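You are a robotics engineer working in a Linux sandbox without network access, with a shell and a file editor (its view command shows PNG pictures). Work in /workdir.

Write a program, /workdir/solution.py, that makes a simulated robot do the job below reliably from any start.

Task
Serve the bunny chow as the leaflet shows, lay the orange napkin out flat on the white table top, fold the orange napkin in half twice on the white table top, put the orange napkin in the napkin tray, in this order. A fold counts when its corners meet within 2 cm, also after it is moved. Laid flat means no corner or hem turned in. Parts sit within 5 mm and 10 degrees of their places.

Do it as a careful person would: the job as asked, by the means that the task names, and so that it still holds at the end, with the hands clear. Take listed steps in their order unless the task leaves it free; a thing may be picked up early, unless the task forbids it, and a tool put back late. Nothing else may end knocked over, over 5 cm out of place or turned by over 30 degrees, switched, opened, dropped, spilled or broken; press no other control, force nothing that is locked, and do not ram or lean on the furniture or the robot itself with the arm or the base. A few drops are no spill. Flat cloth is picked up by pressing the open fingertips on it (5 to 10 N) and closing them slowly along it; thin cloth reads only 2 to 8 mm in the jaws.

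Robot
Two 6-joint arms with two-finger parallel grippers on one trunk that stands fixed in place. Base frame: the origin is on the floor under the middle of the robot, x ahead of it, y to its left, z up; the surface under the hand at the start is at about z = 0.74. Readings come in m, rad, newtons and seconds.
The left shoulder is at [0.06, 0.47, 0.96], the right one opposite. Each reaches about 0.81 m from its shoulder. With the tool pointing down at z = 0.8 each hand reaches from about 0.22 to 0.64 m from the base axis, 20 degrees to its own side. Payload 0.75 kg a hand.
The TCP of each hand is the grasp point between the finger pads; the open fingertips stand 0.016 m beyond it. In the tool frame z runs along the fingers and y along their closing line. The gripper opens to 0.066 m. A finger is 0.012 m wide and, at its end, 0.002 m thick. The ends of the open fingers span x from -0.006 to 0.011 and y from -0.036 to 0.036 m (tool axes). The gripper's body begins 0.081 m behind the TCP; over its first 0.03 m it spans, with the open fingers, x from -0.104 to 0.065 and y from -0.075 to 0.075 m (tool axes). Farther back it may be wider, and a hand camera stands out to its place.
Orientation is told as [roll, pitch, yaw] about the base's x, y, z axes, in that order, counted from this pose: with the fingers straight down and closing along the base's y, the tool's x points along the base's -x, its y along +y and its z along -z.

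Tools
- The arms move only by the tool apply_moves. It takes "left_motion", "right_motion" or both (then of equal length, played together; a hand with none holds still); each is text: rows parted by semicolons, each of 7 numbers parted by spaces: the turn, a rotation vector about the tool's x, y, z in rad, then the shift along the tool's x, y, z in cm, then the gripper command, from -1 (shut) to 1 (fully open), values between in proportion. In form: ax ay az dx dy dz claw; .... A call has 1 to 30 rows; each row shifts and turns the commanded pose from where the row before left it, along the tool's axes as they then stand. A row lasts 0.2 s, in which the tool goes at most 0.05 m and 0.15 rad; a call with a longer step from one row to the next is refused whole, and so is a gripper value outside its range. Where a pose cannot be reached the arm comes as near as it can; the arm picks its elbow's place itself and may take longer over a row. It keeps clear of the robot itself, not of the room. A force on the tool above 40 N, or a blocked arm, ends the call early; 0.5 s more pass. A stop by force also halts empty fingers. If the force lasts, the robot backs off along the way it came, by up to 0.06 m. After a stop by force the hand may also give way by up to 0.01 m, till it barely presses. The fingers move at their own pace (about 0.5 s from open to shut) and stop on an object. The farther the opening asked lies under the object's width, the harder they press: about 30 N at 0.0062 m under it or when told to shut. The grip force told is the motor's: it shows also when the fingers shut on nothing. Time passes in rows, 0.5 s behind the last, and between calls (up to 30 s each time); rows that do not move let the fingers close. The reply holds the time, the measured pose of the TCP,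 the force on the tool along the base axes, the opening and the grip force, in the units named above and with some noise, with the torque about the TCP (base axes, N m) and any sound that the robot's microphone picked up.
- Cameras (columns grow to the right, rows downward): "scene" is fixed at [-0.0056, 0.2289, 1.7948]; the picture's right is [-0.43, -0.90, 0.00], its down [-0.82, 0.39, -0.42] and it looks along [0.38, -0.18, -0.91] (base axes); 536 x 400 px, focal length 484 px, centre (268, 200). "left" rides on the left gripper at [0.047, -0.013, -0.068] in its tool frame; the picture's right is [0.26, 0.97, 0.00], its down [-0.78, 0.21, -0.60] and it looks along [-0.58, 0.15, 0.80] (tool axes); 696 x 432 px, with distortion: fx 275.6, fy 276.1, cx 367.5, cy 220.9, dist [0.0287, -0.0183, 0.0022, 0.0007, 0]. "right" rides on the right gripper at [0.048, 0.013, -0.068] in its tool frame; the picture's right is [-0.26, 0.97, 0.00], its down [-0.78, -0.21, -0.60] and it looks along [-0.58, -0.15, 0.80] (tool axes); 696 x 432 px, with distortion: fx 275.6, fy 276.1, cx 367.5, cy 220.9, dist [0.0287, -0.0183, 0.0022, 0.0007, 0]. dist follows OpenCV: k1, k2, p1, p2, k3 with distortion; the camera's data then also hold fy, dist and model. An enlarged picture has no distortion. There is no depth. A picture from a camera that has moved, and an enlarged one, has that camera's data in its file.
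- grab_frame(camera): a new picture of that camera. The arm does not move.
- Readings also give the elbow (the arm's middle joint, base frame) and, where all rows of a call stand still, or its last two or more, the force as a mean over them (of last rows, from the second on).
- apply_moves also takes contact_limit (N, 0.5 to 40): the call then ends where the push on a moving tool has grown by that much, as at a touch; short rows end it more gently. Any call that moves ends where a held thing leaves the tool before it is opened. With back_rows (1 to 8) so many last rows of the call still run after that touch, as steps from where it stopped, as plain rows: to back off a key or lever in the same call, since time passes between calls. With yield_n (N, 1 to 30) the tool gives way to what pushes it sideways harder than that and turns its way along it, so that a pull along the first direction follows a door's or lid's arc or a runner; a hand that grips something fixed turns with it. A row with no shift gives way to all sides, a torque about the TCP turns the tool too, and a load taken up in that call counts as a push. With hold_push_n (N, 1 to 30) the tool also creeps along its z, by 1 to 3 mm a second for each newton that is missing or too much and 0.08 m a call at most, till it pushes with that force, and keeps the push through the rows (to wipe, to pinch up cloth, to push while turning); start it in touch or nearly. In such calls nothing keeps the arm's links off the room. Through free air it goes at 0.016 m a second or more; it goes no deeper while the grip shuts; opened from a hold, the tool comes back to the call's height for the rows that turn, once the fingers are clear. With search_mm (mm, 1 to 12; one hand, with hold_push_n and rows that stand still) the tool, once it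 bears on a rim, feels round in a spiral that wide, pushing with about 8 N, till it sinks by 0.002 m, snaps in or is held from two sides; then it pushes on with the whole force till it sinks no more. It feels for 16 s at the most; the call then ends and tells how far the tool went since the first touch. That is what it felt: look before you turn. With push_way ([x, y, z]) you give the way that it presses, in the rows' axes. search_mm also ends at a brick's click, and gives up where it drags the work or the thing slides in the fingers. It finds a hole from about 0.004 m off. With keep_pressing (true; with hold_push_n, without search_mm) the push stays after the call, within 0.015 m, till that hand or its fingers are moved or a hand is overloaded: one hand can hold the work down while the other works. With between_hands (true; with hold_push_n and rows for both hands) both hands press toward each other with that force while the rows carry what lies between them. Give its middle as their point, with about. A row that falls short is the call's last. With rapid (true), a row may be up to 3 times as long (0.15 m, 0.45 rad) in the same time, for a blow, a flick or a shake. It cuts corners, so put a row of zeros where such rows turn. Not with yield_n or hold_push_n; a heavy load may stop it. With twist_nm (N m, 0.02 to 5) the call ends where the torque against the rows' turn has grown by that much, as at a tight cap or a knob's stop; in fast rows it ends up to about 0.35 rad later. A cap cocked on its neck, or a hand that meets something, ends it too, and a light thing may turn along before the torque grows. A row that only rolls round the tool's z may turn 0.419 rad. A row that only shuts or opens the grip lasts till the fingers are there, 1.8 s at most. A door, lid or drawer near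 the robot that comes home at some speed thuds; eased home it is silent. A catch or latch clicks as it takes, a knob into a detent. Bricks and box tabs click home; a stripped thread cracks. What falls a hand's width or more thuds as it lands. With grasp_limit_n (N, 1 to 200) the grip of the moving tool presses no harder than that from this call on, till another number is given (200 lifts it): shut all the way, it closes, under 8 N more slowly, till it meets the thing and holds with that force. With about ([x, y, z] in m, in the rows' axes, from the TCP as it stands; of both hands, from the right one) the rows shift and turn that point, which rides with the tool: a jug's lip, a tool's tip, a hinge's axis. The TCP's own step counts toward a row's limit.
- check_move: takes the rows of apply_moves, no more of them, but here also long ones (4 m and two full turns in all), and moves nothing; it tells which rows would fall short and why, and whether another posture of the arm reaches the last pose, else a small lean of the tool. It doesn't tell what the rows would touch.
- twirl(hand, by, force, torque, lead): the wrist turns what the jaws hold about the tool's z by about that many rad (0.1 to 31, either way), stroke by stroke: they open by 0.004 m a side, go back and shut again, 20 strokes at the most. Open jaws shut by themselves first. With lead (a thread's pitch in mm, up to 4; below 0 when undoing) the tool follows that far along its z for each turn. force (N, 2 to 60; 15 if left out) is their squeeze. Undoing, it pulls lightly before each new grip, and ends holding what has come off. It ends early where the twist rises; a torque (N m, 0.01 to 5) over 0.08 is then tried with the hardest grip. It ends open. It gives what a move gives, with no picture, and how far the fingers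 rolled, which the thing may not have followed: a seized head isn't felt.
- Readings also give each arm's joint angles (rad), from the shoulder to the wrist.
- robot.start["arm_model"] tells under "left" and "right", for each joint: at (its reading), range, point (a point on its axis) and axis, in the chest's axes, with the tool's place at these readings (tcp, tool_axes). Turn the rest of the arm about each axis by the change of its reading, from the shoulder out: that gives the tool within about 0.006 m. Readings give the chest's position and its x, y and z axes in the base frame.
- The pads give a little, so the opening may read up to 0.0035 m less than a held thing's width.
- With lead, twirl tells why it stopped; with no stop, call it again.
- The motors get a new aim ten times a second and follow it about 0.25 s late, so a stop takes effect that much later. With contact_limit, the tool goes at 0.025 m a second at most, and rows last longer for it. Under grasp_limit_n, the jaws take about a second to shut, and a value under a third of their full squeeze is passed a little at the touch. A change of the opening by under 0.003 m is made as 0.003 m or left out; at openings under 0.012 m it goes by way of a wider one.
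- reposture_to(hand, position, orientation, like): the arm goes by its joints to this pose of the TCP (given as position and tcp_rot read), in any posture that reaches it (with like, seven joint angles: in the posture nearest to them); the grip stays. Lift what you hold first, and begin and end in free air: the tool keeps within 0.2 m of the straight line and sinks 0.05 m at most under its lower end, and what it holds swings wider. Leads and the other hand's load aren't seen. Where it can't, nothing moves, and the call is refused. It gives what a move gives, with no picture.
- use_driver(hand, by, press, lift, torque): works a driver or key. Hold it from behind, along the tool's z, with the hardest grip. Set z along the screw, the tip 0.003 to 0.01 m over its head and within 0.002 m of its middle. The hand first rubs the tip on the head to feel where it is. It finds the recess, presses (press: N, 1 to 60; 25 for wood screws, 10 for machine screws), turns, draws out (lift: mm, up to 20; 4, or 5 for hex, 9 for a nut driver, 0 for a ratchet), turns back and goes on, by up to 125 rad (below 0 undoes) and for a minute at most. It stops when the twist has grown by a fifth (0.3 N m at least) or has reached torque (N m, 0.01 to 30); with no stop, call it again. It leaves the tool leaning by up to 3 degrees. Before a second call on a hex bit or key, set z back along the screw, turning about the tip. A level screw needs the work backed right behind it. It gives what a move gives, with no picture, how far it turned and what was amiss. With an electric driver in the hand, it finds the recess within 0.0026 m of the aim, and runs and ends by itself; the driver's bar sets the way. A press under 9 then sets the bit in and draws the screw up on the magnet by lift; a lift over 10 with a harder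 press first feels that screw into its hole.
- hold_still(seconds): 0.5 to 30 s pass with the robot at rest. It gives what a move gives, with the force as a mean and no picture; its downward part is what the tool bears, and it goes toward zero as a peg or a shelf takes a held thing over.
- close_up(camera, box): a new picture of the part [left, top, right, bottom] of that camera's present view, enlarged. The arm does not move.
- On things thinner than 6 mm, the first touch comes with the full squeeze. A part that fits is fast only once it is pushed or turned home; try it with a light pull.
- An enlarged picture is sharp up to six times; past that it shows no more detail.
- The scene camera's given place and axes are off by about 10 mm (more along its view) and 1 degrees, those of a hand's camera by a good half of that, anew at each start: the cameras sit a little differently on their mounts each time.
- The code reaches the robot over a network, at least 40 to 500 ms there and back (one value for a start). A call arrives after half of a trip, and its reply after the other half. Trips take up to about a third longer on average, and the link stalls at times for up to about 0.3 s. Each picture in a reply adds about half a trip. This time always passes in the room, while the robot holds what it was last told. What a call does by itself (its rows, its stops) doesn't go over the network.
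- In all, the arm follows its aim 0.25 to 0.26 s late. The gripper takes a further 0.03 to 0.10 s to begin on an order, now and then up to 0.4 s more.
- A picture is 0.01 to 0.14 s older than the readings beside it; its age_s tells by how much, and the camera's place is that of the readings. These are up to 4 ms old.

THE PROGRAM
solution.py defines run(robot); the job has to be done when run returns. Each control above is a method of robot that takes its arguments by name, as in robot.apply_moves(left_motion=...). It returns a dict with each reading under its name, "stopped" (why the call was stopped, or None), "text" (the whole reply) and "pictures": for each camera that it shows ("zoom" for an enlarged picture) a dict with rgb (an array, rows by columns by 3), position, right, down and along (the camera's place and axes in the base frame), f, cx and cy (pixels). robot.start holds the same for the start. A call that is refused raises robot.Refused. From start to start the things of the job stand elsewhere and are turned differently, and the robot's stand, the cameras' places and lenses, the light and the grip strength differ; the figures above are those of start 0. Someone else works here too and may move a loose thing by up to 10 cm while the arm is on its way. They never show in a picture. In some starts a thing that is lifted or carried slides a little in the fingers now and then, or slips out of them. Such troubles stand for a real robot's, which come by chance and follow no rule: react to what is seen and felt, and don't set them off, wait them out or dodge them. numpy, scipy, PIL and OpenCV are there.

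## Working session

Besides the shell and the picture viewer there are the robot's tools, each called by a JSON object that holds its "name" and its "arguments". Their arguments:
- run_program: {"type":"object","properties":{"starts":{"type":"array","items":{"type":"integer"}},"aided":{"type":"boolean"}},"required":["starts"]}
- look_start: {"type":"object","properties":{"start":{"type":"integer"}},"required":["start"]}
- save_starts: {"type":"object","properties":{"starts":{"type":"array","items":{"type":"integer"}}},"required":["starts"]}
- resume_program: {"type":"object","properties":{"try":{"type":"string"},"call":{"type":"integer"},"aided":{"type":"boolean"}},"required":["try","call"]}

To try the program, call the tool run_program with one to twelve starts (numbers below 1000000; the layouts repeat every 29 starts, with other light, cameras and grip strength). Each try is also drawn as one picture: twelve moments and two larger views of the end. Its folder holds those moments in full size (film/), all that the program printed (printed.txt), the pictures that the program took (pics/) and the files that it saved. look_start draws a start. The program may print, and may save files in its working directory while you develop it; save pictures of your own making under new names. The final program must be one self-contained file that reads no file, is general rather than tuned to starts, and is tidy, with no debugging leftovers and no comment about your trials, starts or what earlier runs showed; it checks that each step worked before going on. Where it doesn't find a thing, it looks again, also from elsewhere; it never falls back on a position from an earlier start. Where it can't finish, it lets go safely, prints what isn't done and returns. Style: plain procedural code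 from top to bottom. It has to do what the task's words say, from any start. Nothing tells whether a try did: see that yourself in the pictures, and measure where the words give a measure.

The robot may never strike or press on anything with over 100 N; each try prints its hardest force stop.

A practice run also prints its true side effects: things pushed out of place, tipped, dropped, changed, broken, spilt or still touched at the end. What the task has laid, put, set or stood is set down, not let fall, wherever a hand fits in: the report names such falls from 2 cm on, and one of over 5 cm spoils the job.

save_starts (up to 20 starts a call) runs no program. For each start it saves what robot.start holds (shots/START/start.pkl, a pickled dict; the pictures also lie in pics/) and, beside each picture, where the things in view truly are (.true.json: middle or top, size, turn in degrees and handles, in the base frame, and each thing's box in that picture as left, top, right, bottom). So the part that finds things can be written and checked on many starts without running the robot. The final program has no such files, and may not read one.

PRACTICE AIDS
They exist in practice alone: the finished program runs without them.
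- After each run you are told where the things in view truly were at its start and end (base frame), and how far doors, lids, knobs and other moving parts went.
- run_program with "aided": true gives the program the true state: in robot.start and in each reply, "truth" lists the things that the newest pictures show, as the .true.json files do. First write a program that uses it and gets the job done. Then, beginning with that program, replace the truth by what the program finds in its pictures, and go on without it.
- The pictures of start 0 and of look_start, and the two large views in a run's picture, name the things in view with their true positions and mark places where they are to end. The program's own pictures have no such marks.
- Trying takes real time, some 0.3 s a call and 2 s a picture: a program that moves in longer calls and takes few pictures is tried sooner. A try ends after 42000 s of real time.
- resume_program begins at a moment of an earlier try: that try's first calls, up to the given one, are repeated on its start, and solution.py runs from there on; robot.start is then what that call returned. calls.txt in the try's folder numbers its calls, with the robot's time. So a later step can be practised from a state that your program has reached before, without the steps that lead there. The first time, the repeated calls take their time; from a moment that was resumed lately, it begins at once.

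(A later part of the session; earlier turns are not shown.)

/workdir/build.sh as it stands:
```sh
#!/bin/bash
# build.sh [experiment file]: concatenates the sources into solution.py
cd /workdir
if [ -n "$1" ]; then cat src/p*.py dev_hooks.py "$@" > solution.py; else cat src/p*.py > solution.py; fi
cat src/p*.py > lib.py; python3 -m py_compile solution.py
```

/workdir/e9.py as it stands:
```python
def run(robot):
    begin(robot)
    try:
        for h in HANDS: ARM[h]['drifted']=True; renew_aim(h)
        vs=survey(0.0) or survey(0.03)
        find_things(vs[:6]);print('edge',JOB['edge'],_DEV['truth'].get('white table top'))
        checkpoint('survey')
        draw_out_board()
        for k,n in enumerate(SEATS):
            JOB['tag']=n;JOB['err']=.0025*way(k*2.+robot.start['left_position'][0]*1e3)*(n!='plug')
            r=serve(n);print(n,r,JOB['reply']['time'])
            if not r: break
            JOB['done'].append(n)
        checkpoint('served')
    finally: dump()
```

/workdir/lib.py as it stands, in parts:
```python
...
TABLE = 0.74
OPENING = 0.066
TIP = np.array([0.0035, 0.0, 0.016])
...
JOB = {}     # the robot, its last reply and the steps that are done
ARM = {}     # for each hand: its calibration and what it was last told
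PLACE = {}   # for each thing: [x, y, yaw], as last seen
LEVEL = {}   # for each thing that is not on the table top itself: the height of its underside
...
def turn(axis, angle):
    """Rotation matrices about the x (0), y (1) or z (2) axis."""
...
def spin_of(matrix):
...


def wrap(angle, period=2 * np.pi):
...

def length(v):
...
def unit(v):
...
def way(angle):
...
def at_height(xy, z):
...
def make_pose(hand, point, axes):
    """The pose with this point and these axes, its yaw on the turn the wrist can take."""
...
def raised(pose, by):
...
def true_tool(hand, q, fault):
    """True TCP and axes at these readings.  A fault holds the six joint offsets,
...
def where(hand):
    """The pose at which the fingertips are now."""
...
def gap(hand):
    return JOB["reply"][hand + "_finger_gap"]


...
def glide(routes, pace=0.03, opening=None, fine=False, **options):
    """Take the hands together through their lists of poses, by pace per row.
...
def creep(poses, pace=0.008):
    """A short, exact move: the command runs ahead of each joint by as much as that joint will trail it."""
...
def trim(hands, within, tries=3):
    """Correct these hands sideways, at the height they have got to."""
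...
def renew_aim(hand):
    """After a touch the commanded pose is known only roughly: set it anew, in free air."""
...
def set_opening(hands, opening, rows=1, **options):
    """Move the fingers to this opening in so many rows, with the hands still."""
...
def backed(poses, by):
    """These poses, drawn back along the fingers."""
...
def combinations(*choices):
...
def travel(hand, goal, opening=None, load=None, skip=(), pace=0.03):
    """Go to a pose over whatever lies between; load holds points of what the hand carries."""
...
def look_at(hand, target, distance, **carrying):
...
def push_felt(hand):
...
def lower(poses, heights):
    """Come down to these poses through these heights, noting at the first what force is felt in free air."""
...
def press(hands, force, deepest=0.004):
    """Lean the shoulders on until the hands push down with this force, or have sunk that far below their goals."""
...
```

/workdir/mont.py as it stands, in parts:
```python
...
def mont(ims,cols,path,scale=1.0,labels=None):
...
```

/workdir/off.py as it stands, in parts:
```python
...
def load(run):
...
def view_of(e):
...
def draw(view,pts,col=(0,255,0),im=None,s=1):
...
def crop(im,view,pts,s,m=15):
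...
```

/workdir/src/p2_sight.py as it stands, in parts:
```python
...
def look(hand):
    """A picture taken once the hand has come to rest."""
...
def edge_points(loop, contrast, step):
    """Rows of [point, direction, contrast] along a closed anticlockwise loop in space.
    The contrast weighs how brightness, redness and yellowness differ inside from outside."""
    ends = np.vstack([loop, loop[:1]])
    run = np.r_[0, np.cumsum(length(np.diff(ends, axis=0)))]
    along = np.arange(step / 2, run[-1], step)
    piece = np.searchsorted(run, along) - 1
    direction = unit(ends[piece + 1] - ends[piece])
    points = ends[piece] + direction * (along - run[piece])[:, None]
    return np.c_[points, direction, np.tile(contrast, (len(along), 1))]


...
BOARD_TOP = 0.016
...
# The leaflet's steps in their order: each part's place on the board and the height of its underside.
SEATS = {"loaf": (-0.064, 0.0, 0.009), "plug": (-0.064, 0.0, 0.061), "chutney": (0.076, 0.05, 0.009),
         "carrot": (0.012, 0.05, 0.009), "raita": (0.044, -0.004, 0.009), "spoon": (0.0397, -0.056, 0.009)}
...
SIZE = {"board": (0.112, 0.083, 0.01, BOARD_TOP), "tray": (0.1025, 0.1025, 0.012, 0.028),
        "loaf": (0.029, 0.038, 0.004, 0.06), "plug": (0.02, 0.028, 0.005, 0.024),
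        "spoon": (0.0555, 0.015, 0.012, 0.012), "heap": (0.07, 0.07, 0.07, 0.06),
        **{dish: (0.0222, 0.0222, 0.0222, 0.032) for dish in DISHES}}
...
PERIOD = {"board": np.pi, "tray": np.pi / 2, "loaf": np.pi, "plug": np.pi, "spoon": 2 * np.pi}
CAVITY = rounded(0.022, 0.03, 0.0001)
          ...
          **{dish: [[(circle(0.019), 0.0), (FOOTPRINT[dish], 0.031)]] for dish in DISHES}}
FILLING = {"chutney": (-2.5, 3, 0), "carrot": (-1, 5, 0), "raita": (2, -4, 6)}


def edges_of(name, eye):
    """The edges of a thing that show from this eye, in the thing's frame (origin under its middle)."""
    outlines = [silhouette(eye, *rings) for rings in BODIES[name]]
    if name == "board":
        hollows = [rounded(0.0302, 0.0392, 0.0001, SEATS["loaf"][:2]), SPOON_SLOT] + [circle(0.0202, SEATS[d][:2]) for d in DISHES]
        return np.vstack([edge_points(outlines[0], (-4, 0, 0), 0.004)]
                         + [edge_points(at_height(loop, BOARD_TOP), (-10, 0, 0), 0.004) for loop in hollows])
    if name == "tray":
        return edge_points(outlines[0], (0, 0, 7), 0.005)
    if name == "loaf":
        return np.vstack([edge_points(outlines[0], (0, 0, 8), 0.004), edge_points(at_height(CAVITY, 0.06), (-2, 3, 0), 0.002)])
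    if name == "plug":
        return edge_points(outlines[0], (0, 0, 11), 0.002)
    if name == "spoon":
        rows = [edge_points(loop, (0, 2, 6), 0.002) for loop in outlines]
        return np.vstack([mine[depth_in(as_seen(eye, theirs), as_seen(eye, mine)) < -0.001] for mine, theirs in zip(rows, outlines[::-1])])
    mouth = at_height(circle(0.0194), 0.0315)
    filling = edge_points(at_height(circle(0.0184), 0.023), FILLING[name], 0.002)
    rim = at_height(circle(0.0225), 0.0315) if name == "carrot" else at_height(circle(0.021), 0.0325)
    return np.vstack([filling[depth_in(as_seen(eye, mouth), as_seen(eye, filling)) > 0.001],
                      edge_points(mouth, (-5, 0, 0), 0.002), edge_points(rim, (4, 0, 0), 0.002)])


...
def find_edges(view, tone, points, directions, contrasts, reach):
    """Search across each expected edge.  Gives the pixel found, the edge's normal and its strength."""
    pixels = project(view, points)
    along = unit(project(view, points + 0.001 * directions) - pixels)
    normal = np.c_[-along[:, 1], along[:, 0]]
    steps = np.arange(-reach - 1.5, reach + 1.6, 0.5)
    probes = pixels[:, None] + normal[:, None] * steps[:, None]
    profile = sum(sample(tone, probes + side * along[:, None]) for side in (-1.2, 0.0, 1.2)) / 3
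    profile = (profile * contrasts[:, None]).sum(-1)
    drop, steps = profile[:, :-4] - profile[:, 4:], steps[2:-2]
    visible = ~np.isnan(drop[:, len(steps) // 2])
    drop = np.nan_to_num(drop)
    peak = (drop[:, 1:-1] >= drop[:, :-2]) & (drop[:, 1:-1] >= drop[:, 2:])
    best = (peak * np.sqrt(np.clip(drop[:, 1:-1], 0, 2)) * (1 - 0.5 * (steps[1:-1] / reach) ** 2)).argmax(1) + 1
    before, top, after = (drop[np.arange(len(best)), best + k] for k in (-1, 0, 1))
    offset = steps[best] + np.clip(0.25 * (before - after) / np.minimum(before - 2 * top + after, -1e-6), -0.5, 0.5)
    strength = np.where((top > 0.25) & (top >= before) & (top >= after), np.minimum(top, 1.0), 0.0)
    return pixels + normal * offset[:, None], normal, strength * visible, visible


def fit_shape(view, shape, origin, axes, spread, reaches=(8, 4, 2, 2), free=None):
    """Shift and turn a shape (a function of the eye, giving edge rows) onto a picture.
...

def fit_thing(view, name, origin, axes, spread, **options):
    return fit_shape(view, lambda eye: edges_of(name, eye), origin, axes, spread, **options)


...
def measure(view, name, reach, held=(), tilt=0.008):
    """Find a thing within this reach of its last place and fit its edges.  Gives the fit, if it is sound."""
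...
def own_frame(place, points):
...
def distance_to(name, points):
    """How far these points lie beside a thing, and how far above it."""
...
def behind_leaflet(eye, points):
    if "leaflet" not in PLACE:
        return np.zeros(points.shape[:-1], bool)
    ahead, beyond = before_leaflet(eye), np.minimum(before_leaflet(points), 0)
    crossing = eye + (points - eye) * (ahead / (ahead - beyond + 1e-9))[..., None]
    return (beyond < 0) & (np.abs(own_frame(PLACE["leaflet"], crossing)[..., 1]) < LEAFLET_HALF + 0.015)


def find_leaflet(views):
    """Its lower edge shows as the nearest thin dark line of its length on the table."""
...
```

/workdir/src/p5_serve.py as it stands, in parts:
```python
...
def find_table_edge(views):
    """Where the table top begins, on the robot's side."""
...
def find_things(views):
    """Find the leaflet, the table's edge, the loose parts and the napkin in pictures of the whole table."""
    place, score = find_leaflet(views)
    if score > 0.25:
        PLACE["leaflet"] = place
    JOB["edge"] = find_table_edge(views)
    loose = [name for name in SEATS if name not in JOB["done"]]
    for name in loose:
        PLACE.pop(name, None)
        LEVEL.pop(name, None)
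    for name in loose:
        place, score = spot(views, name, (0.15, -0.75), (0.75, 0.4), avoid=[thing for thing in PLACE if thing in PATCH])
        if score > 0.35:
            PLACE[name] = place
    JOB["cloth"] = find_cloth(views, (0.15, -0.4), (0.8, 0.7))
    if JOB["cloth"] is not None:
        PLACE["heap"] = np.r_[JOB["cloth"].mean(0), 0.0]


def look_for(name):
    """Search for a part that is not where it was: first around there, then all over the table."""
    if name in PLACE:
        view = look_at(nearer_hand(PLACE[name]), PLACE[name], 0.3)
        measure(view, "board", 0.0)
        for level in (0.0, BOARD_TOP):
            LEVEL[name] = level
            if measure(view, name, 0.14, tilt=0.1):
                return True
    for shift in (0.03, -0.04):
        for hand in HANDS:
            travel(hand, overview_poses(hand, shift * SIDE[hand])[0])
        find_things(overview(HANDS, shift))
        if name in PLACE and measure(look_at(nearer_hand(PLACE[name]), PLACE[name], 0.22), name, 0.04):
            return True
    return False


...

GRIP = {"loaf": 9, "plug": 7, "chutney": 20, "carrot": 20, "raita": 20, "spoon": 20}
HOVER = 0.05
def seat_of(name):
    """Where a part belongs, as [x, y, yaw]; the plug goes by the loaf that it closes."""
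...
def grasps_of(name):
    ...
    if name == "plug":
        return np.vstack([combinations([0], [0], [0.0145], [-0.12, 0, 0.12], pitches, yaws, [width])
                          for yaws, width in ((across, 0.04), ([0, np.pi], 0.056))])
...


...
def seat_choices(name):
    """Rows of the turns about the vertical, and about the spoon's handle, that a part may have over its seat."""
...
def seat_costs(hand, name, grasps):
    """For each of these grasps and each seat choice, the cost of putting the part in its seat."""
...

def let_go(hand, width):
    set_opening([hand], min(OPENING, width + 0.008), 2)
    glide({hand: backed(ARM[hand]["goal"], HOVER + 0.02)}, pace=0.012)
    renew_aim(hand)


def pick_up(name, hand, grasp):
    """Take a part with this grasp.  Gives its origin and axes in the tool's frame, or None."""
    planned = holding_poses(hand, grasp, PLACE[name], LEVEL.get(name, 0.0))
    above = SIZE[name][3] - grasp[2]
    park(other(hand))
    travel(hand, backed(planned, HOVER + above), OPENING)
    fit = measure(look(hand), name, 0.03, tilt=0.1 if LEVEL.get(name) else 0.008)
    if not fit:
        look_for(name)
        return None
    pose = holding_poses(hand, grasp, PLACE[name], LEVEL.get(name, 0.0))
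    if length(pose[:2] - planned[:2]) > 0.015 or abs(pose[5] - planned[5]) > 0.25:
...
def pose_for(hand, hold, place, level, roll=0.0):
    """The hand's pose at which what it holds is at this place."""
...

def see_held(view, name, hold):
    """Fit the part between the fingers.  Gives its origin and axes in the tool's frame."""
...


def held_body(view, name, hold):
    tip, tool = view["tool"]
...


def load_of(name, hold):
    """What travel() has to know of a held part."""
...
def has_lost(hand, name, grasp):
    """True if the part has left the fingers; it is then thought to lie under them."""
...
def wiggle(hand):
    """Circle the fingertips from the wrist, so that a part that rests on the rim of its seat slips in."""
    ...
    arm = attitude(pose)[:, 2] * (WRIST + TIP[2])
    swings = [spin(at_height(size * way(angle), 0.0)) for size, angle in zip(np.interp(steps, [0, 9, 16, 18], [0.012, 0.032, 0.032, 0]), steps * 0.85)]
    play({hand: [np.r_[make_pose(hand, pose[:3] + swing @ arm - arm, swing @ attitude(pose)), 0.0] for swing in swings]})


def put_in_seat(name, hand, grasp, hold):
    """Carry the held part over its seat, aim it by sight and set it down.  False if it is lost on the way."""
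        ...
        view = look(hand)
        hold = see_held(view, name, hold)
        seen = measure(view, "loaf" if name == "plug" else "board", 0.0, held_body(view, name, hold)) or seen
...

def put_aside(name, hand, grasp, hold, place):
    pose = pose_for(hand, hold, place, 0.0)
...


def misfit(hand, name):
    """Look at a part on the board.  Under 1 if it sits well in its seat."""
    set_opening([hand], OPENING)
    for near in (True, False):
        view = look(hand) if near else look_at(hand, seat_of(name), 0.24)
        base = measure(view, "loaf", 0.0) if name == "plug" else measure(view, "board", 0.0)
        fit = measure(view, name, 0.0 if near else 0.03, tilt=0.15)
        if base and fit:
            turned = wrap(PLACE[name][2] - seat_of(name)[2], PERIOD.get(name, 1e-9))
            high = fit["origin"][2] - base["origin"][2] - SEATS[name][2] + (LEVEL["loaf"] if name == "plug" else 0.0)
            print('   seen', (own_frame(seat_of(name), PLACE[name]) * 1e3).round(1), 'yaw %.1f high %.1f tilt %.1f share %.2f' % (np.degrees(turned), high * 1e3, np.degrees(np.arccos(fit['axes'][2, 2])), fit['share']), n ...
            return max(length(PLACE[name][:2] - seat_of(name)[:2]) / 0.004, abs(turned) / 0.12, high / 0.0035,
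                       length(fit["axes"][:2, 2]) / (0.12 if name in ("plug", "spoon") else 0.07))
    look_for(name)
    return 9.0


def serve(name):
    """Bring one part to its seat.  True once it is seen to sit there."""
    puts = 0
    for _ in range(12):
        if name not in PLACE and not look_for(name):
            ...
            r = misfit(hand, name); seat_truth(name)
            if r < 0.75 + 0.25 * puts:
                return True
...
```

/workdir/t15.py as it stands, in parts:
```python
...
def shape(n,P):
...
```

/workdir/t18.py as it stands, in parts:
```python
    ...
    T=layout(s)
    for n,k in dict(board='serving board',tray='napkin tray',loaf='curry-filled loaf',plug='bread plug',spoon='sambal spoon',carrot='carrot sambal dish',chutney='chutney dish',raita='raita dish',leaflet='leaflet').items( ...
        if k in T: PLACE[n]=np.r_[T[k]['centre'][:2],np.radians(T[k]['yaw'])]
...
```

View /workdir/v/a.png

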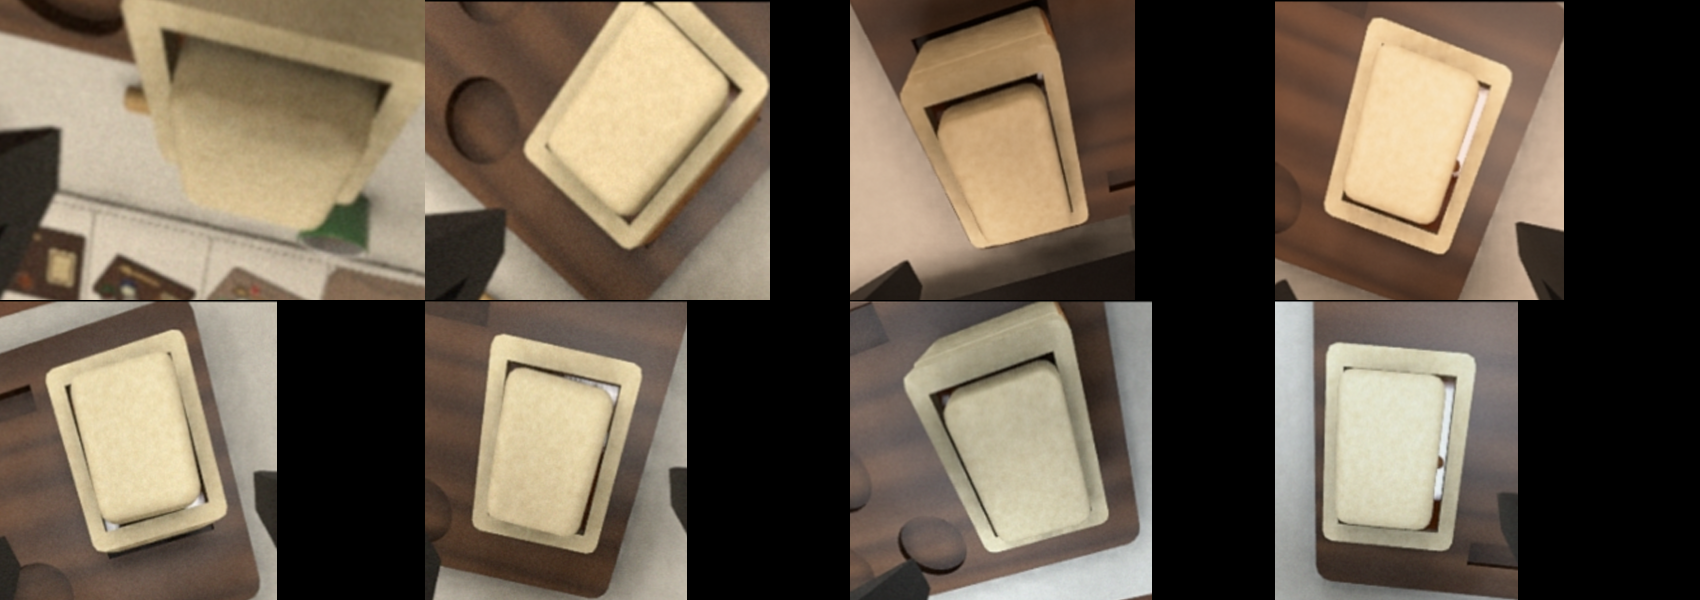

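```bash
cd /workdir && python3 - <<'E'
p='src/p5_serve.py';s=open(p).read()
old=s[s.index("def see_held("):s.index("def held_body(")]
s=s.replace(old,'''def see_held(view, name, hold, width):
    """Fit the part between the fingers, which squash the bread.  Gives its origin and axes in the tool's frame."""
    tip, tool = view["tool"]
    closing = np.abs(hold[1][1])
    squash = 1 - closing ** 2 * (1 - view["gap"] / width) * (name in ("loaf", "plug"))
    fits = [fit_shape(view, lambda eye: edges_of(name, eye / squash, "any") * np.r_[squash, squash, 1, 1, 1],
                      tip + tool @ (hold[0] + shift), tool @ hold[1], np.r_[0.004 - 0.003 * closing, 0.015 + 0.05 * closing],
                      reaches=(16, 10, 6, 4, 3))
            for shift in ([0, 0, 0], [0, 0, 0.007], [0.005, 0, 0], [-0.005, 0, 0])]
    fit = max(fits, key=lambda fit: fit["met"] * (1.15 if fit is fits[0] else 1))
    print('   held', name, fit['met'], round(fit['share'], 2), ((tool.T @ (fit["origin"] - tip) - hold[0]) * 1e3).round(1), np.degrees(spin_of(tool.T @ fit['axes'] @ hold[1].T)).round(1))
    return (tool.T @ (fit["origin"] - tip), tool.T @ fit["axes"]) if fit["share"] > 0.45 and fit["met"] > 20 else hold


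''').replace("hold = see_held(view, name, hold)","hold = see_held(view, name, hold, grasp[6])")
open(p,'w').write(s)
p='src/p2_sight.py';s=open(p).read()
s=s.replace('''def edges_of(name, eye):
    """The edges of a thing that show from this eye, in the thing's frame (origin under its middle)."""''','''def edges_of(name, eye, ground="table"):
    """The edges of a thing that show from this eye, in the thing's frame (origin under its middle)."""''')
s=s.replace('''edge_points(outlines[0], (0, 0, 8), 0.004), edge_points(at_height(CAVITY, 0.06), (-2, 3, 0), 0.002)])
    if name == "plug":
        return edge_points(outlines[0], (0, 0, 11), 0.002)''','''edge_points(outlines[0], BREAD_EDGE[ground], 0.003), edge_points(at_height(CAVITY, 0.06), (-3, 2, 0), 0.002)])
    if name == "plug":
        return edge_points(outlines[0], BREAD_EDGE[ground], 0.002)''')
s=s.replace('''FILLING = {''','''BREAD_EDGE = {"table": (0, 0, 10), "board": (2.5, -2, 3), "any": (np.nan,) * 3}
FILLING = {''')
s=s.replace('''    profile = (profile * contrasts[:, None]).sum(-1)
    drop, steps = profile[:, :-4] - profile[:, 4:], steps[2:-2]
''','''    drop, steps = profile[:, :-4] - profile[:, 4:], steps[2:-2]
    drop = np.where(np.isnan(contrasts[:, :1]), length(drop * [3, 5, 7]), (drop * contrasts[:, None]).sum(-1))
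''')
s=s.replace('''def fit_thing(view, name, origin, axes, spread, **options):
    return fit_shape(view, lambda eye: edges_of(name, eye), origin, axes, spread, **options)''','''def fit_thing(view, name, origin, axes, spread, **options):
    ground = "board" if origin[2] > TABLE + 0.005 else "table"
    return fit_shape(view, lambda eye: edges_of(name, eye, ground), origin, axes, spread, **options)''')
s=s.replace('"plug": (-0.064, 0.0, 0.061)','"plug": (-0.064, 0.0, 0.06)')
open(p,'w').write(s)
E
./build.sh; cat > t19.py <<'E'
from off import *
import sys,glob
NM={'loaf':'curry-filled loaf','plug':'bread plug'};ims=[]
for run in sorted(glob.glob('runs/049*')):
  d=load(run[5:])
  for n in NM:
    L=[e for e in d['log'] if e['tag']==n and e['reply'][e['hand']+'_finger_gap']<.06 and e['truth'][NM[n]]['centre'][2]>.79][:1]
    for e in L:
      v=view_of(e);t=e['truth'][NM[n]];tip,tool=v['tool']
      s0=[x for x in d['log'] if x['tag']==n][0];off=s0['place']['board'][:2]-s0['truth']['serving board']['centre'][:2] if '15' not in run else np.array([.001,.001])
      A=turn(2,np.radians(t['yaw']));o=np.r_[t['centre'][:2]+off,t['centre'][2]-SIZE[n][3]/2];h=[tool.T@(o-tip),tool.T@A];h[0][1]=-(.04 if n=='loaf' else .0145)*h[1][1,2]
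      print(run[5:],t['tilt'],end='');r=see_held(v,n,h,.058 if n=='loaf' else .04)
      sq=1-h[1][1]**2*(1-v['gap']/(.058 if n=='loaf' else .04));O,A=tip+tool@r[0],tool@r[1];E=edges_of(n,A.T@(v['eye']-O)/sq)[:,:3]*sq;P=O+E@A.T
      im=draw(v,P,s=2,col=(255,0,0));c=crop(im,v,P,2,15);ims.append(cv2.resize(c,(int(c.shape[1]*260/c.shape[0]),260)))
mont(ims,6,'v/a.png')
E
python3 t19.py; cat > t20.py <<'E'
from off import *
import glob
NM={'loaf':'curry-filled loaf','plug':'bread plug'}
for run in sorted(glob.glob('runs/049*')):
    d=load(run[5:]);L=[e for e in d['log'] if e['tag']=='plug' and e['level'].get('plug',0)>.03 and e['reply'][e['hand']+'_finger_gap']>.06][:3]
    for e in L:
        v=view_of(e);t=e['truth'][NM['plug']];l=e['truth'][NM['loaf']];PLACE.clear();PLACE.update(copy.deepcopy(e['place']));LEVEL.clear();LEVEL.update(e['level']);LEVEL['plug']=.06
        PLACE['plug'][:2]=PLACE['loaf'][:2]
        b=measure(v,'loaf',0);f=measure(v,'plug',0)
        print(run[5:],'true',(np.subtract(t['centre'],l['centre'])*1e3)[:2],t['tilt'],'loaf',b and (b['met'],round(float(b['share']),2)),'plug',f and (f['met'],round(float(f['share']),2)),((PLACE['plug']-PLACE['loaf'])*1e3)[:2].round(1),'steep %.2f'%unit(v['eye']-at_height(PLACE['loaf'],.81))[2])
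E
python3 t20.py
```

```text
049_start1 3   held loaf 145 0.9 [-4.5 -0.   0.8] [-0.2 -2.5  0. ]
049_start1 2   held plug 43 0.62 [-1.   0.1 -0.5] [-0.  -1.1 -0.5]
049_start14 3   held loaf 187 0.92 [ 1.1 -0.3  0.3] [0.5 2.4 0.5]
049_start14 3   held plug 56 0.86 [ 0.9  1.2 -3.5] [ 0.6 -0.6 -0.3]
049_start15 2   held loaf 181 0.9 [-5.9 -0.9  0.2] [ 1.   0.3 -0.4]
049_start15 4   held plug 58 0.77 [ 4.4 -0.3 -0.4] [-0.4 -2.3  0.3]
049_start27 4   held loaf 181 0.89 [-2.9 -1.   0.9] [ 1.1 -3.2  0.5]
049_start27 3   held plug 65 0.8 [-1.1 -0.2  0.3] [0.2 0.9 0.5]
049_start6 2   held loaf 170 0.84 [ 0.3 -1.  -0.1] [ 1.1  0.1 -0.1]
049_start6 1   held plug 56 0.71 [-0.5 -0.4  0.1] [-0.2  0.5  0.1]
049_start7 1   held loaf 148 0.96 [-0.2 -0.   0.2] [-0.2 -1.2 -0.9]
049_start7 2   held plug 68 0.79 [-0.2 -0.2  0. ] [-0.2  0.6 -0.4]
049_start1 true [1. 1.] 0 loaf None plug None [0. 0.] steep 0.40
049_start1 true [1. 1.] 0 loaf None plug None [0. 0.] steep 0.94
049_start1 true [1. 1.] 0 loaf None plug None [0. 0.] steep 1.00
049_start14 true [1. 0.] 0 loaf (127, 1.0) plug (68, 0.62) [ 0.1 -0.6] steep 0.96
049_start14 true [1. 0.] 0 loaf (87, 1.0) plug (73, 0.79) [ 0.7 -0.4] steep 0.99
049_start14 true [1. 0.] 0 loaf (113, 0.96) plug None [-0.6 -0. ] steep 0.96
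049_start15 true [-2. -1.] 0 loaf (103, 0.93) plug (77, 0.71) [-1.4 -1. ] steep 0.88
049_start15 true [-2. -1.] 0 loaf (87, 1.0) plug (55, 0.52) [-1.6 -1.4] steep 0.99
049_start15 true [-2. -1.] 0 loaf (96, 0.83) plug (64, 0.59) [-0.8 -0.8] steep 0.94
049_start27 true [-391.  112.] 180 loaf None plug None [0. 0.] steep 0.93
049_start27 true [-391.  112.] 180 loaf None plug None [0. 0.] steep 0.99
049_start27 true [-391.  112.] 180 loaf None plug None [0. 0.] steep 0.99
049_start6 true [-3. -2.] 6 loaf (75, 0.59) plug (71, 0.65) [-1.7 -1.7] steep 0.96
049_start6 true [-3. -2.] 6 loaf (78, 0.85) plug (52, 0.57) [-1.1 -1.9] steep 1.00
049_start6 true [-3. -2.] 6 loaf None plug (57, 0.52) [-2.8 -2.8] steep 0.95
049_start7 true [-1. -2.] 0 loaf (83, 0.88) plug (86, 0.79) [-1.4 -1.7] steep 0.96
049_start7 true [-1. -2.] 0 loaf (95, 0.99) plug None [ 0.5 -0.1] steep 0.96
049_start7 true [-1. -2.] 0 loaf (114, 1.0) plug (100, 0.94) [-1.1 -1.7] steep 0.98
```

View /workdir/v/a.png

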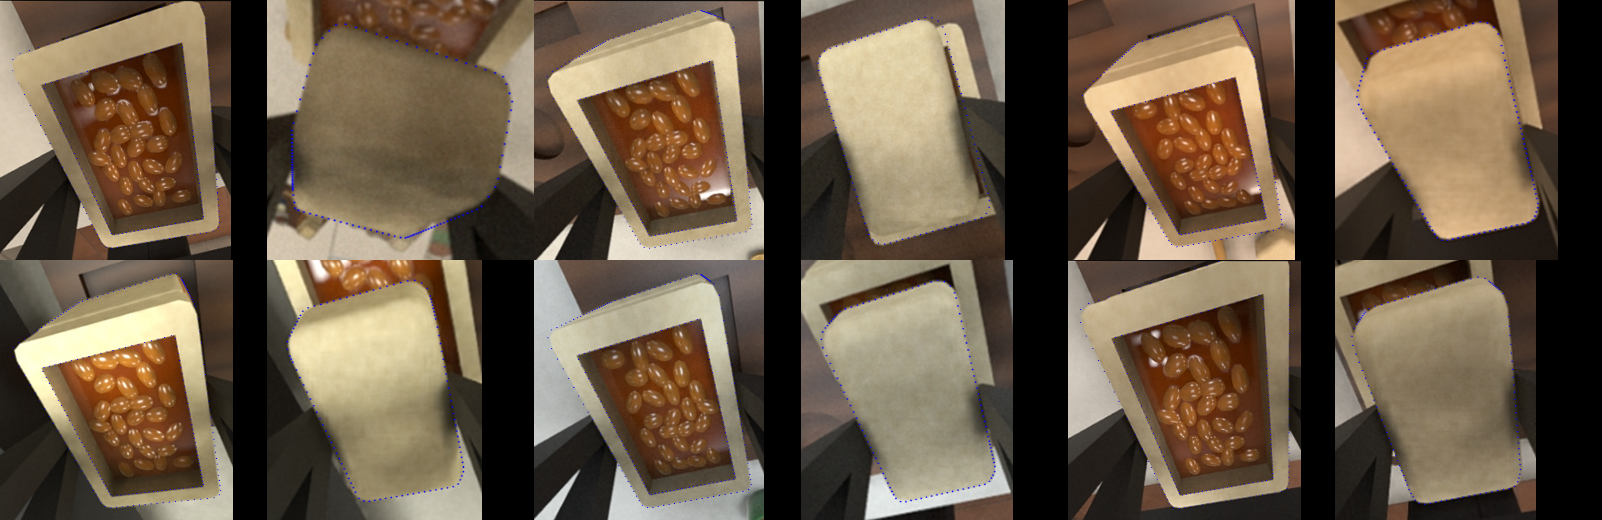

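```bash
cd /workdir && cat > t21.py <<'E'
from off import *
import sys
d=load(sys.argv[1])
for j in d['jl']:
    if not j['ok'] or any(abs(j['call']-int(c))<=1 for c in sys.argv[2:]):
        h=j['hand'];P=[]
        for q in (j['q0'],j['q'],j['cmd'][-1]):
            t,a=true_tool(h,q,ARM[h]['fault']);P.append(make_pose(h,t+a@TIP,a).round(2))
        print(j['call'],h,len(j['cmd']),*P,j['F'],j['gap'])
for e in d['log']:
    if any(abs(e['call']-int(c))<=6 for c in sys.argv[2:]): print(e['call'],{k:v.round(2).tolist() for k,v in e['place'].items() if k in('leaflet','loaf','plug')},e['level'],e['truth']['leaflet']['centre'],e['truth']['curry-filled loaf']['centre'])
E
python3 t21.py 049_start27 276 311 413
```

```text
276 right 7 [ 0.32 -0.43  0.87  0.    0.31  0.09] [ 0.28 -0.44  0.82 -0.    0.01  0.25] [ 0.28 -0.43  0.81 -0.   -0.    0.23] [-3.3, 0.0, 4.2] 0.0358
311 right 7 [ 0.31 -0.43  0.87  0.    0.29  0.08] [ 0.28 -0.43  0.82 -0.   -0.01  0.14] [ 0.27 -0.43  0.81  0.   -0.    0.13] [-4.7, -0.9, 4.3] 0.036
413 right 19 [ 0.58 -0.38  1.06  0.17  0.06 -0.58] [ 0.67 -0.4   0.94 -0.17 -0.41  0.19] [ 0.67 -0.4   0.81 -0.12 -0.4   0.13] [-4.7, -1.1, 0.3] 0.058
270 {'leaflet': [0.56, -0.17, -0.02], 'loaf': [0.24, -0.24, 6.25], 'plug': [0.27, -0.51, 1.6]} {'loaf': 0.009} [0.662, -0.172, 0.873] [0.46, -0.278, 1.018]
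271 {'leaflet': [0.56, -0.17, -0.02], 'loaf': [0.24, -0.24, 6.25], 'plug': [0.27, -0.51, 1.6]} {'loaf': 0.009} [0.662, -0.172, 0.873] [0.46, -0.278, 1.018]
275 {'leaflet': [0.56, -0.17, -0.03], 'loaf': [0.24, -0.24, 6.25], 'plug': [0.28, -0.43, 1.8]} {'loaf': 0.009} [0.662, -0.172, 0.873] [0.307, -0.432, 0.845]
277 {'leaflet': [0.56, -0.17, -0.03], 'loaf': [0.24, -0.24, 6.25], 'plug': [0.28, -0.43, 1.8]} {'loaf': 0.009} [0.662, -0.172, 0.873] [0.276, -0.435, 0.798]
279 {'leaflet': [0.56, -0.17, -0.03], 'loaf': [0.24, -0.24, 6.25], 'plug': [0.28, -0.43, 1.8]} {'loaf': 0.009} [0.662, -0.172, 0.873] [0.308, -0.427, 0.92]
305 {'leaflet': [0.56, -0.16, -0.03], 'loaf': [0.24, -0.24, 6.25], 'plug': [0.27, -0.5, 1.7]} {'loaf': 0.009} [0.662, -0.172, 0.873] [0.462, -0.278, 1.021]
306 {'leaflet': [0.56, -0.16, -0.03], 'loaf': [0.24, -0.24, 6.25], 'plug': [0.27, -0.5, 1.7]} {'loaf': 0.009} [0.662, -0.172, 0.873] [0.462, -0.278, 1.021]
310 {'leaflet': [0.56, -0.17, -0.03], 'loaf': [0.24, -0.24, 6.25], 'plug': [0.27, -0.43, 1.7]} {'loaf': 0.009} [0.662, -0.172, 0.873] [0.3, -0.431, 0.845]
312 {'leaflet': [0.56, -0.17, -0.03], 'loaf': [0.24, -0.24, 6.25], 'plug': [0.27, -0.43, 1.7]} {'loaf': 0.009} [0.662, -0.172, 0.873] [0.27, -0.434, 0.797]
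314 {'leaflet': [0.56, -0.17, -0.03], 'loaf': [0.24, -0.24, 6.25], 'plug': [0.27, -0.43, 1.7]} {'loaf': 0.009} [0.662, -0.172, 0.873] [0.3, -0.427, 0.92]
408 {'leaflet': [0.56, -0.03, -0.03], 'loaf': [0.24, -0.24, 6.25], 'plug': [0.28, -0.5, 1.7]} {'loaf': 0.009} [0.662, -0.172, 0.873] [0.464, -0.278, 1.031]
409 {'leaflet': [0.56, -0.03, -0.03], 'loaf': [0.24, -0.24, 6.25], 'plug': [0.28, -0.5, 1.7]} {'loaf': 0.009} [0.662, -0.172, 0.873] [0.464, -0.278, 1.031]
412 {'leaflet': [0.79, 0.28, 0.01], 'loaf': [0.24, -0.24, 6.25], 'plug': [0.69, -0.41, 1.7]} {'loaf': 0.009} [0.662, -0.172, 0.873] [0.578, -0.371, 1.037]
415 {'leaflet': [0.79, 0.28, 0.01], 'loaf': [0.24, -0.24, 6.25], 'plug': [0.69, -0.41, 1.7]} {'loaf': 0.009} [0.691, -0.107, 0.873] [0.616, -0.355, 0.77]
417 {'leaflet': [0.79, 0.28, 0.01], 'loaf': [0.24, -0.24, 6.25], 'plug': [0.69, -0.41, 1.7]} {'loaf': 0.009} [0.691, -0.107, 0.873] [0.616, -0.355, 0.77]
```

View /workdir/runs/049_start27/film.png

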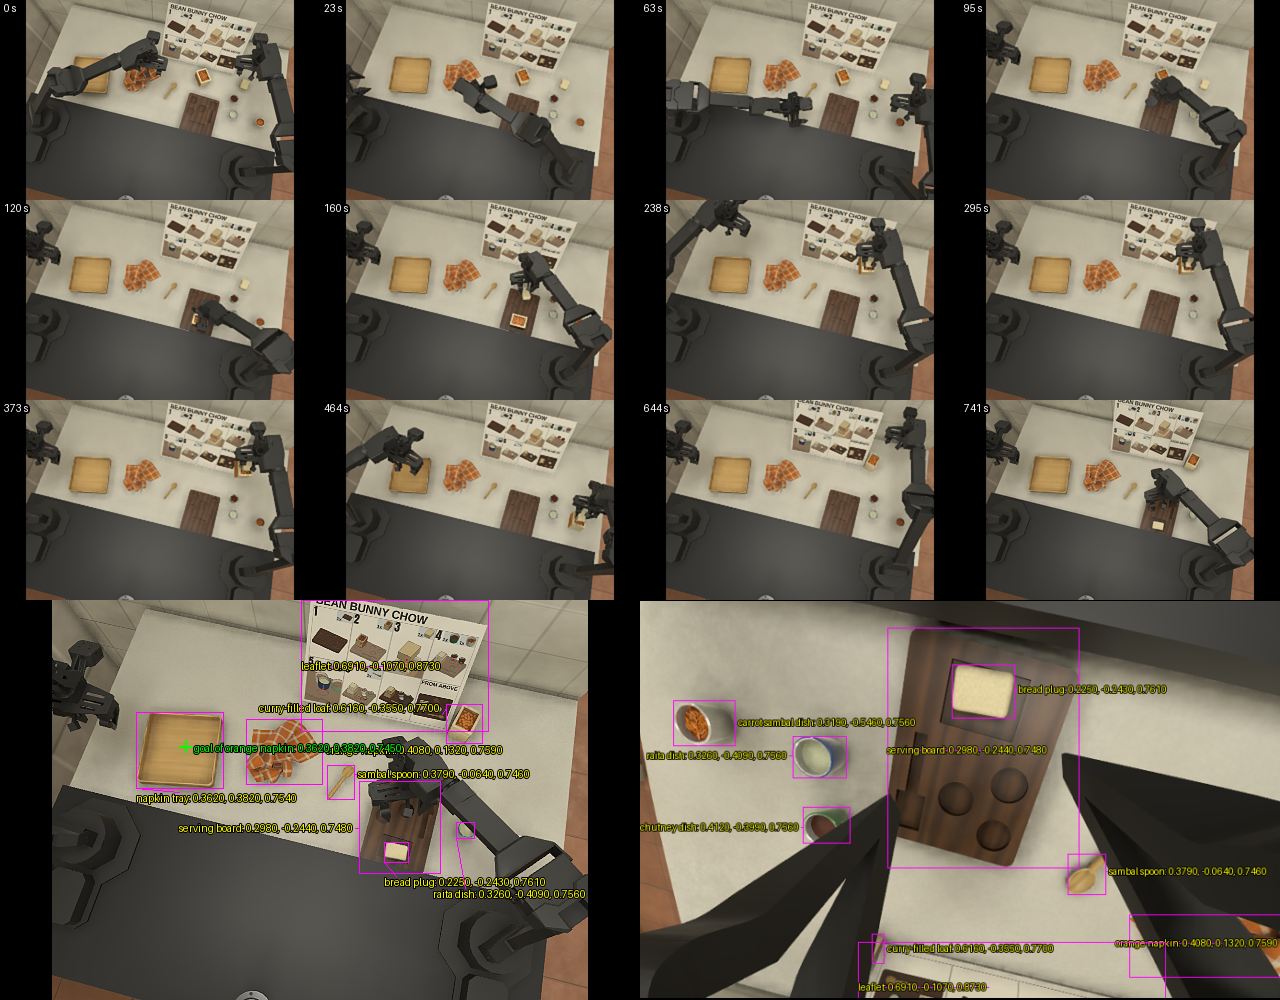

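```bash
cd /workdir && python3 - <<'E'
p='src/p5_serve.py';s=open(p).read()
s=s.replace('''    place, score = find_leaflet(views)
    if score > 0.25:
        PLACE["leaflet"] = place
    JOB["edge"] = find_table_edge(views)
''','''    if "leaflet" not in PLACE:
        place, score = find_leaflet(views)
        if score > 0.25:
            PLACE["leaflet"] = place
    JOB["edge"] = find_table_edge(views)
''')
s=s.replace("combinations([0], [0], [0.0145], [-0.12","combinations([0], [0], [0.0155], [-0.12")
s=s.replace('GRIP = {"loaf": 9, "plug": 7,','GRIP = {"loaf": 9, "plug": 6,')
old=s[s.index("def let_go("):s.index("def pick_up(")]
s=s.replace(old,'''def let_go(hand, width):
    """Open the fingers and draw back; where they catch in a hollow, ease them out of it first."""
    opening = min(OPENING, width + 0.008)
    for _ in range(3):
        set_opening([hand], opening, 2)
        if gap(hand) < opening - 0.003:
            set_opening([hand], opening, 2)
        if gap(hand) > opening - 0.003:
            break
        print('   CAUGHT', gap(hand))
        set_opening([hand], gap(hand) - 0.003)
        creep({hand: raised(where(hand), 0.005)})
    glide({hand: backed(ARM[hand]["goal"], HOVER + 0.02)}, pace=0.012)
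    renew_aim(hand)


''')
s=s.replace("np.interp(steps, [0, 9, 16, 18], [0.012, 0.032, 0.032, 0])","np.interp(steps, [0, 9, 16, 18], [0.012, 0.028, 0.028, 0])")
old=s[s.index("def put_in_seat("):s.index("def put_aside(")]
s=s.replace(old,'''def see_board_past(hand, name, hold):
    """Measure the board, looking past the part in the hand."""
    for aside in (0.12, -0.12, 0.0):
        view = look_at(hand, PLACE["board"][:2] + [0, aside], 0.28, **load_of(name, hold))
        held = held_body(view, name, hold)
        fit = measure(view, "board", 0.0, held) or measure(view, "board", 0.14, held)
        if fit:
            return fit
    return None


def put_in_seat(name, hand, grasp, hold):
    """Carry the held part over its seat, aim it by sight and set it down.  False if it is lost on the way."""
    seen = None
    for _ in range(3):
        yaw, roll = seat_choices(name)[seat_costs(hand, name, grasp[None])[0].argmin()]
        planned = pose_for(hand, hold, seat_of(name) + [0, 0, yaw], SEATS[name][2], roll)
        travel(hand, raised(planned, 0.05), **load_of(name, hold))
        if has_lost(hand, name, grasp):
            return False
        view = look(hand)
        hold = see_held(view, name, hold, grasp[6])
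        seen = measure(view, "board", 0.0, held_body(view, name, hold)) or seen
        if name == "plug":
            seen = measure(view, "loaf", 0.0, held_body(view, name, hold)) or seen
        pose = pose_for(hand, hold, seat_of(name) + [0, 0, yaw], SEATS[name][2], roll)
        print('   aim', ((pose - planned) * 1e3).round(1), seen and (seen['met'], round(float(seen['share']), 2)))
        if not seen:
            seen = see_board_past(hand, name, hold)
        elif length(pose[:2] - planned[:2]) < 0.015:
            break
    pose[:2] += JOB.get('err', 0)
    # The fingertips stay above the rim of the seat.
    rim = TABLE + (SEATS["loaf"][2] + SIZE["loaf"][3] + 0.005 if name == "plug" else BOARD_TOP)
    pose[2] = max(pose[2], rim)
    lower({hand: pose}, [0.03, 0.02, 0.012])
    trim([hand], 0.0007)
    if has_lost(hand, name, grasp):
        return False
    for height in (0.006, 0.0015):
        creep({hand: raised(pose, height)})
    if name != "plug":
        press([hand], 3.0, 0.007)
        print('   pressed', ((where(hand) - pose) * 1e3).round(1)[:3], round(push_felt(hand), 1), end='')
        wiggle(hand)
    print('   end', ((where(hand) - pose) * 1e3).round(1)[:3], round(push_felt(hand), 1))
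    LEVEL[name], PLACE[name] = SEATS[name][2], seat_of(name) + [0, 0, yaw]
    let_go(hand, grasp[6])
    return True


''')
old=s[s.index("def misfit("):s.index("def serve(")]
s=s.replace(old,'''def misfit(hand, name):
    """Look at a part on the board.  Under 1 if it sits well in its seat."""
    set_opening([hand], OPENING)
    for distance in (0.0, 0.2, 0.27):
        view = look_at(hand, seat_of(name), distance) if distance else look(hand)
        base = measure(view, "board", distance / 5)
        if name == "plug":
            base = measure(view, "loaf", 0.0)
            PLACE[name][:2] = PLACE["loaf"][:2]
        fit = measure(view, name, 0.0, tilt=0.008 if name == "plug" else 0.15)
        if base and fit:
            turned = wrap(PLACE[name][2] - seat_of(name)[2], PERIOD.get(name, 1e-9))
            high = (fit["origin"][2] - base["origin"][2] - SEATS[name][2]) * (name != "plug")
            print('   seen', (own_frame(seat_of(name), PLACE[name]) * 1e3).round(1), 'yaw %.1f high %.1f tilt %.1f share %.2f' % (np.degrees(turned), high * 1e3, np.degrees(np.arccos(fit['axes'][2, 2])), fit['share']), distance)
            return max(length(PLACE[name][:2] - seat_of(name)[:2]) / 0.0033, abs(turned) / 0.1, high / 0.0028,
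                       length(fit["axes"][:2, 2]) / (0.1 if name == "spoon" else 0.055))
    look_for(name)
    return 9.0


''')
s=s.replace("if r < 0.75 + 0.25 * puts:","if r < (1.0 if puts < 3 else 1.8):")
s=s.replace('''        for level in (0.0, BOARD_TOP):
            LEVEL[name] = level
            if measure(view, name, 0.14, tilt=0.1):
                return True
''','''        for level in (0.0, BOARD_TOP):
            LEVEL[name] = level
            if measure(view, name, 0.14, tilt=0.1) and (distance_to("board", at_height(PLACE[name], 0.0))[0] < 0) == (level > 0):
                return True
''')
open(p,'w').write(s)
p='src/p2_sight.py';s=open(p).read()
s=s.replace('''BREAD_EDGE = {"table": (0, 0, 10), "board": (2.5, -2, 3), "any": (np.nan,) * 3}
''','')
s=s.replace('''def edges_of(name, eye, ground="table"):
    """The edges of a thing that show from this eye, in the thing's frame (origin under its middle)."""''','''def edges_of(name, eye, on_table=False):
    """The edges of a thing that show from this eye, in the thing's frame (origin under its middle)."""
    bread = (0, 0, 10) if on_table else (np.nan,) * 3''').replace("BREAD_EDGE[ground]","bread")
s=s.replace('''    ground = "board" if origin[2] > TABLE + 0.005 else "table"
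    return fit_shape(view, lambda eye: edges_of(name, eye, ground), origin''','''    return fit_shape(view, lambda eye: edges_of(name, eye, origin[2] < TABLE + 0.005), origin''')
s=s.replace("The contrast weighs how brightness, redness and yellowness differ inside from outside.","The contrast weighs how brightness, redness and yellowness differ inside from outside; NaN is any way.")
open(p,'w').write(s)
E
sed -i 's/edges_of(name, eye \/ squash, "any")/edges_of(name, eye \/ squash)/' src/p5_serve.py; ./build.sh e9.py; python3 t20.py; sed -i "s/JOB\['err'\]=.0025/JOB['err']=.0015/" e9.py; ./build.sh e9.py
```

```text
049_start1 true [1. 1.] 0 loaf None plug None [0. 0.] steep 0.40
049_start1 true [1. 1.] 0 loaf None plug None [0. 0.] steep 0.94
049_start1 true [1. 1.] 0 loaf None plug None [0. 0.] steep 1.00
049_start14 true [1. 0.] 0 loaf (127, 1.0) plug (80, 0.73) [ 0.1 -0.6] steep 0.96
049_start14 true [1. 0.] 0 loaf (87, 1.0) plug (60, 0.65) [-0.4 -0.7] steep 0.99
049_start14 true [1. 0.] 0 loaf (113, 0.96) plug None [-0.6 -0. ] steep 0.96
049_start15 true [-2. -1.] 0 loaf (109, 0.97) plug (62, 0.57) [ 2.  -1.5] steep 0.88
049_start15 true [-2. -1.] 0 loaf (87, 1.0) plug (54, 0.59) [-1.3 -0.8] steep 0.99
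049_start15 true [-2. -1.] 0 loaf (109, 0.94) plug (64, 0.59) [-0.8 -0.8] steep 0.94
049_start27 true [-391.  112.] 180 loaf None plug None [0. 0.] steep 0.93
049_start27 true [-391.  112.] 180 loaf None plug None [0. 0.] steep 0.99
049_start27 true [-391.  112.] 180 loaf None plug None [0. 0.] steep 0.99
049_start6 true [-3. -2.] 6 loaf (76, 0.61) plug (69, 0.63) [-0.3 -1.8] steep 0.96
049_start6 true [-3. -2.] 6 loaf (78, 0.85) plug None [ 1.2 -0.6] steep 1.00
049_start6 true [-3. -2.] 6 loaf (79, 0.57) plug (69, 0.63) [-4.  -2.5] steep 0.95
049_start7 true [-1. -2.] 0 loaf (83, 0.88) plug (60, 0.55) [-1.9 -1.7] steep 0.96
049_start7 true [-1. -2.] 0 loaf (95, 0.99) plug None [ 0.5 -0. ] steep 0.96
049_start7 true [-1. -2.] 0 loaf (114, 1.0) plug (101, 0.95) [-1.1 -1.6] steep 0.98
```

```bash
cd /workdir && python3 - <<'E'
p='src/p2_sight.py';s=open(p).read()
s=s.replace('''def edges_of(name, eye, on_table=False):
    """The edges of a thing that show from this eye, in the thing's frame (origin under its middle)."""
    bread = (0, 0, 10) if on_table else (np.nan,) * 3''','''def edges_of(name, eye, bread=ANY_WAY):
    """The edges of a thing that show from this eye, in the thing's frame (origin under its middle)."""''')
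s=s.replace('''    return fit_shape(view, lambda eye: edges_of(name, eye, origin[2] < TABLE + 0.005), origin''','''    bread = (0, 0, 10) if origin[2] < TABLE + 0.005 else (8, 0, 0) if origin[2] > TABLE + 0.04 else ANY_WAY
    return fit_shape(view, lambda eye: edges_of(name, eye, bread), origin''')
s=s.replace("FILLING = {","ANY_WAY = (np.nan,) * 3\nFILLING = {")
open(p,'w').write(s)
E
./build.sh e9.py; python3 t20.py | grep -v "t1 \|t27"
```

```text
049_start14 true [1. 0.] 0 loaf (127, 1.0) plug (86, 0.78) [ 0.1 -0.6] steep 0.96
049_start14 true [1. 0.] 0 loaf (87, 1.0) plug (82, 0.89) [ 0.8 -0.3] steep 0.99
049_start14 true [1. 0.] 0 loaf (113, 0.96) plug (101, 0.93) [ 0.6 -0.2] steep 0.96
049_start15 true [-2. -1.] 0 loaf (109, 0.97) plug (88, 0.81) [-1.6 -0.9] steep 0.88
049_start15 true [-2. -1.] 0 loaf (87, 1.0) plug (71, 0.77) [-1.3 -0.5] steep 0.99
049_start15 true [-2. -1.] 0 loaf (109, 0.94) plug (64, 0.59) [-0.8 -0.8] steep 0.94
049_start6 true [-3. -2.] 6 loaf (76, 0.61) plug (93, 0.85) [-1.7 -1.9] steep 0.96
049_start6 true [-3. -2.] 6 loaf (78, 0.85) plug (67, 0.73) [-1.  -1.7] steep 1.00
049_start6 true [-3. -2.] 6 loaf (79, 0.57) plug (88, 0.81) [-5.6 -2.5] steep 0.95
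049_start7 true [-1. -2.] 0 loaf (83, 0.88) plug (103, 0.94) [-1.4 -1.7] steep 0.96
049_start7 true [-1. -2.] 0 loaf (95, 0.99) plug (90, 0.83) [-0.9 -1.6] steep 0.96
049_start7 true [-1. -2.] 0 loaf (114, 1.0) plug (106, 1.0) [-0.9 -1.6] steep 0.98
```

```bash
cd /workdir && cat >> dev_hooks.py <<'E'
import builtins as _b
def say(*a): _b.print(*a); print(*a)
def print(*a, **k):
    with open('dev.txt', 'a') as f: _b.print(*a, **k, file=f)
E
sed -i "s/r=serve(n);print(n,r,JOB\['reply'\]\['time'\])/r=serve(n);print(n,r,JOB['reply']['time'])/; s/        checkpoint('served')/        checkpoint('served');say(JOB['done'],_DEV['calls'])/" e9.py; ./build.sh e9.py
```

```text
(no output)
```

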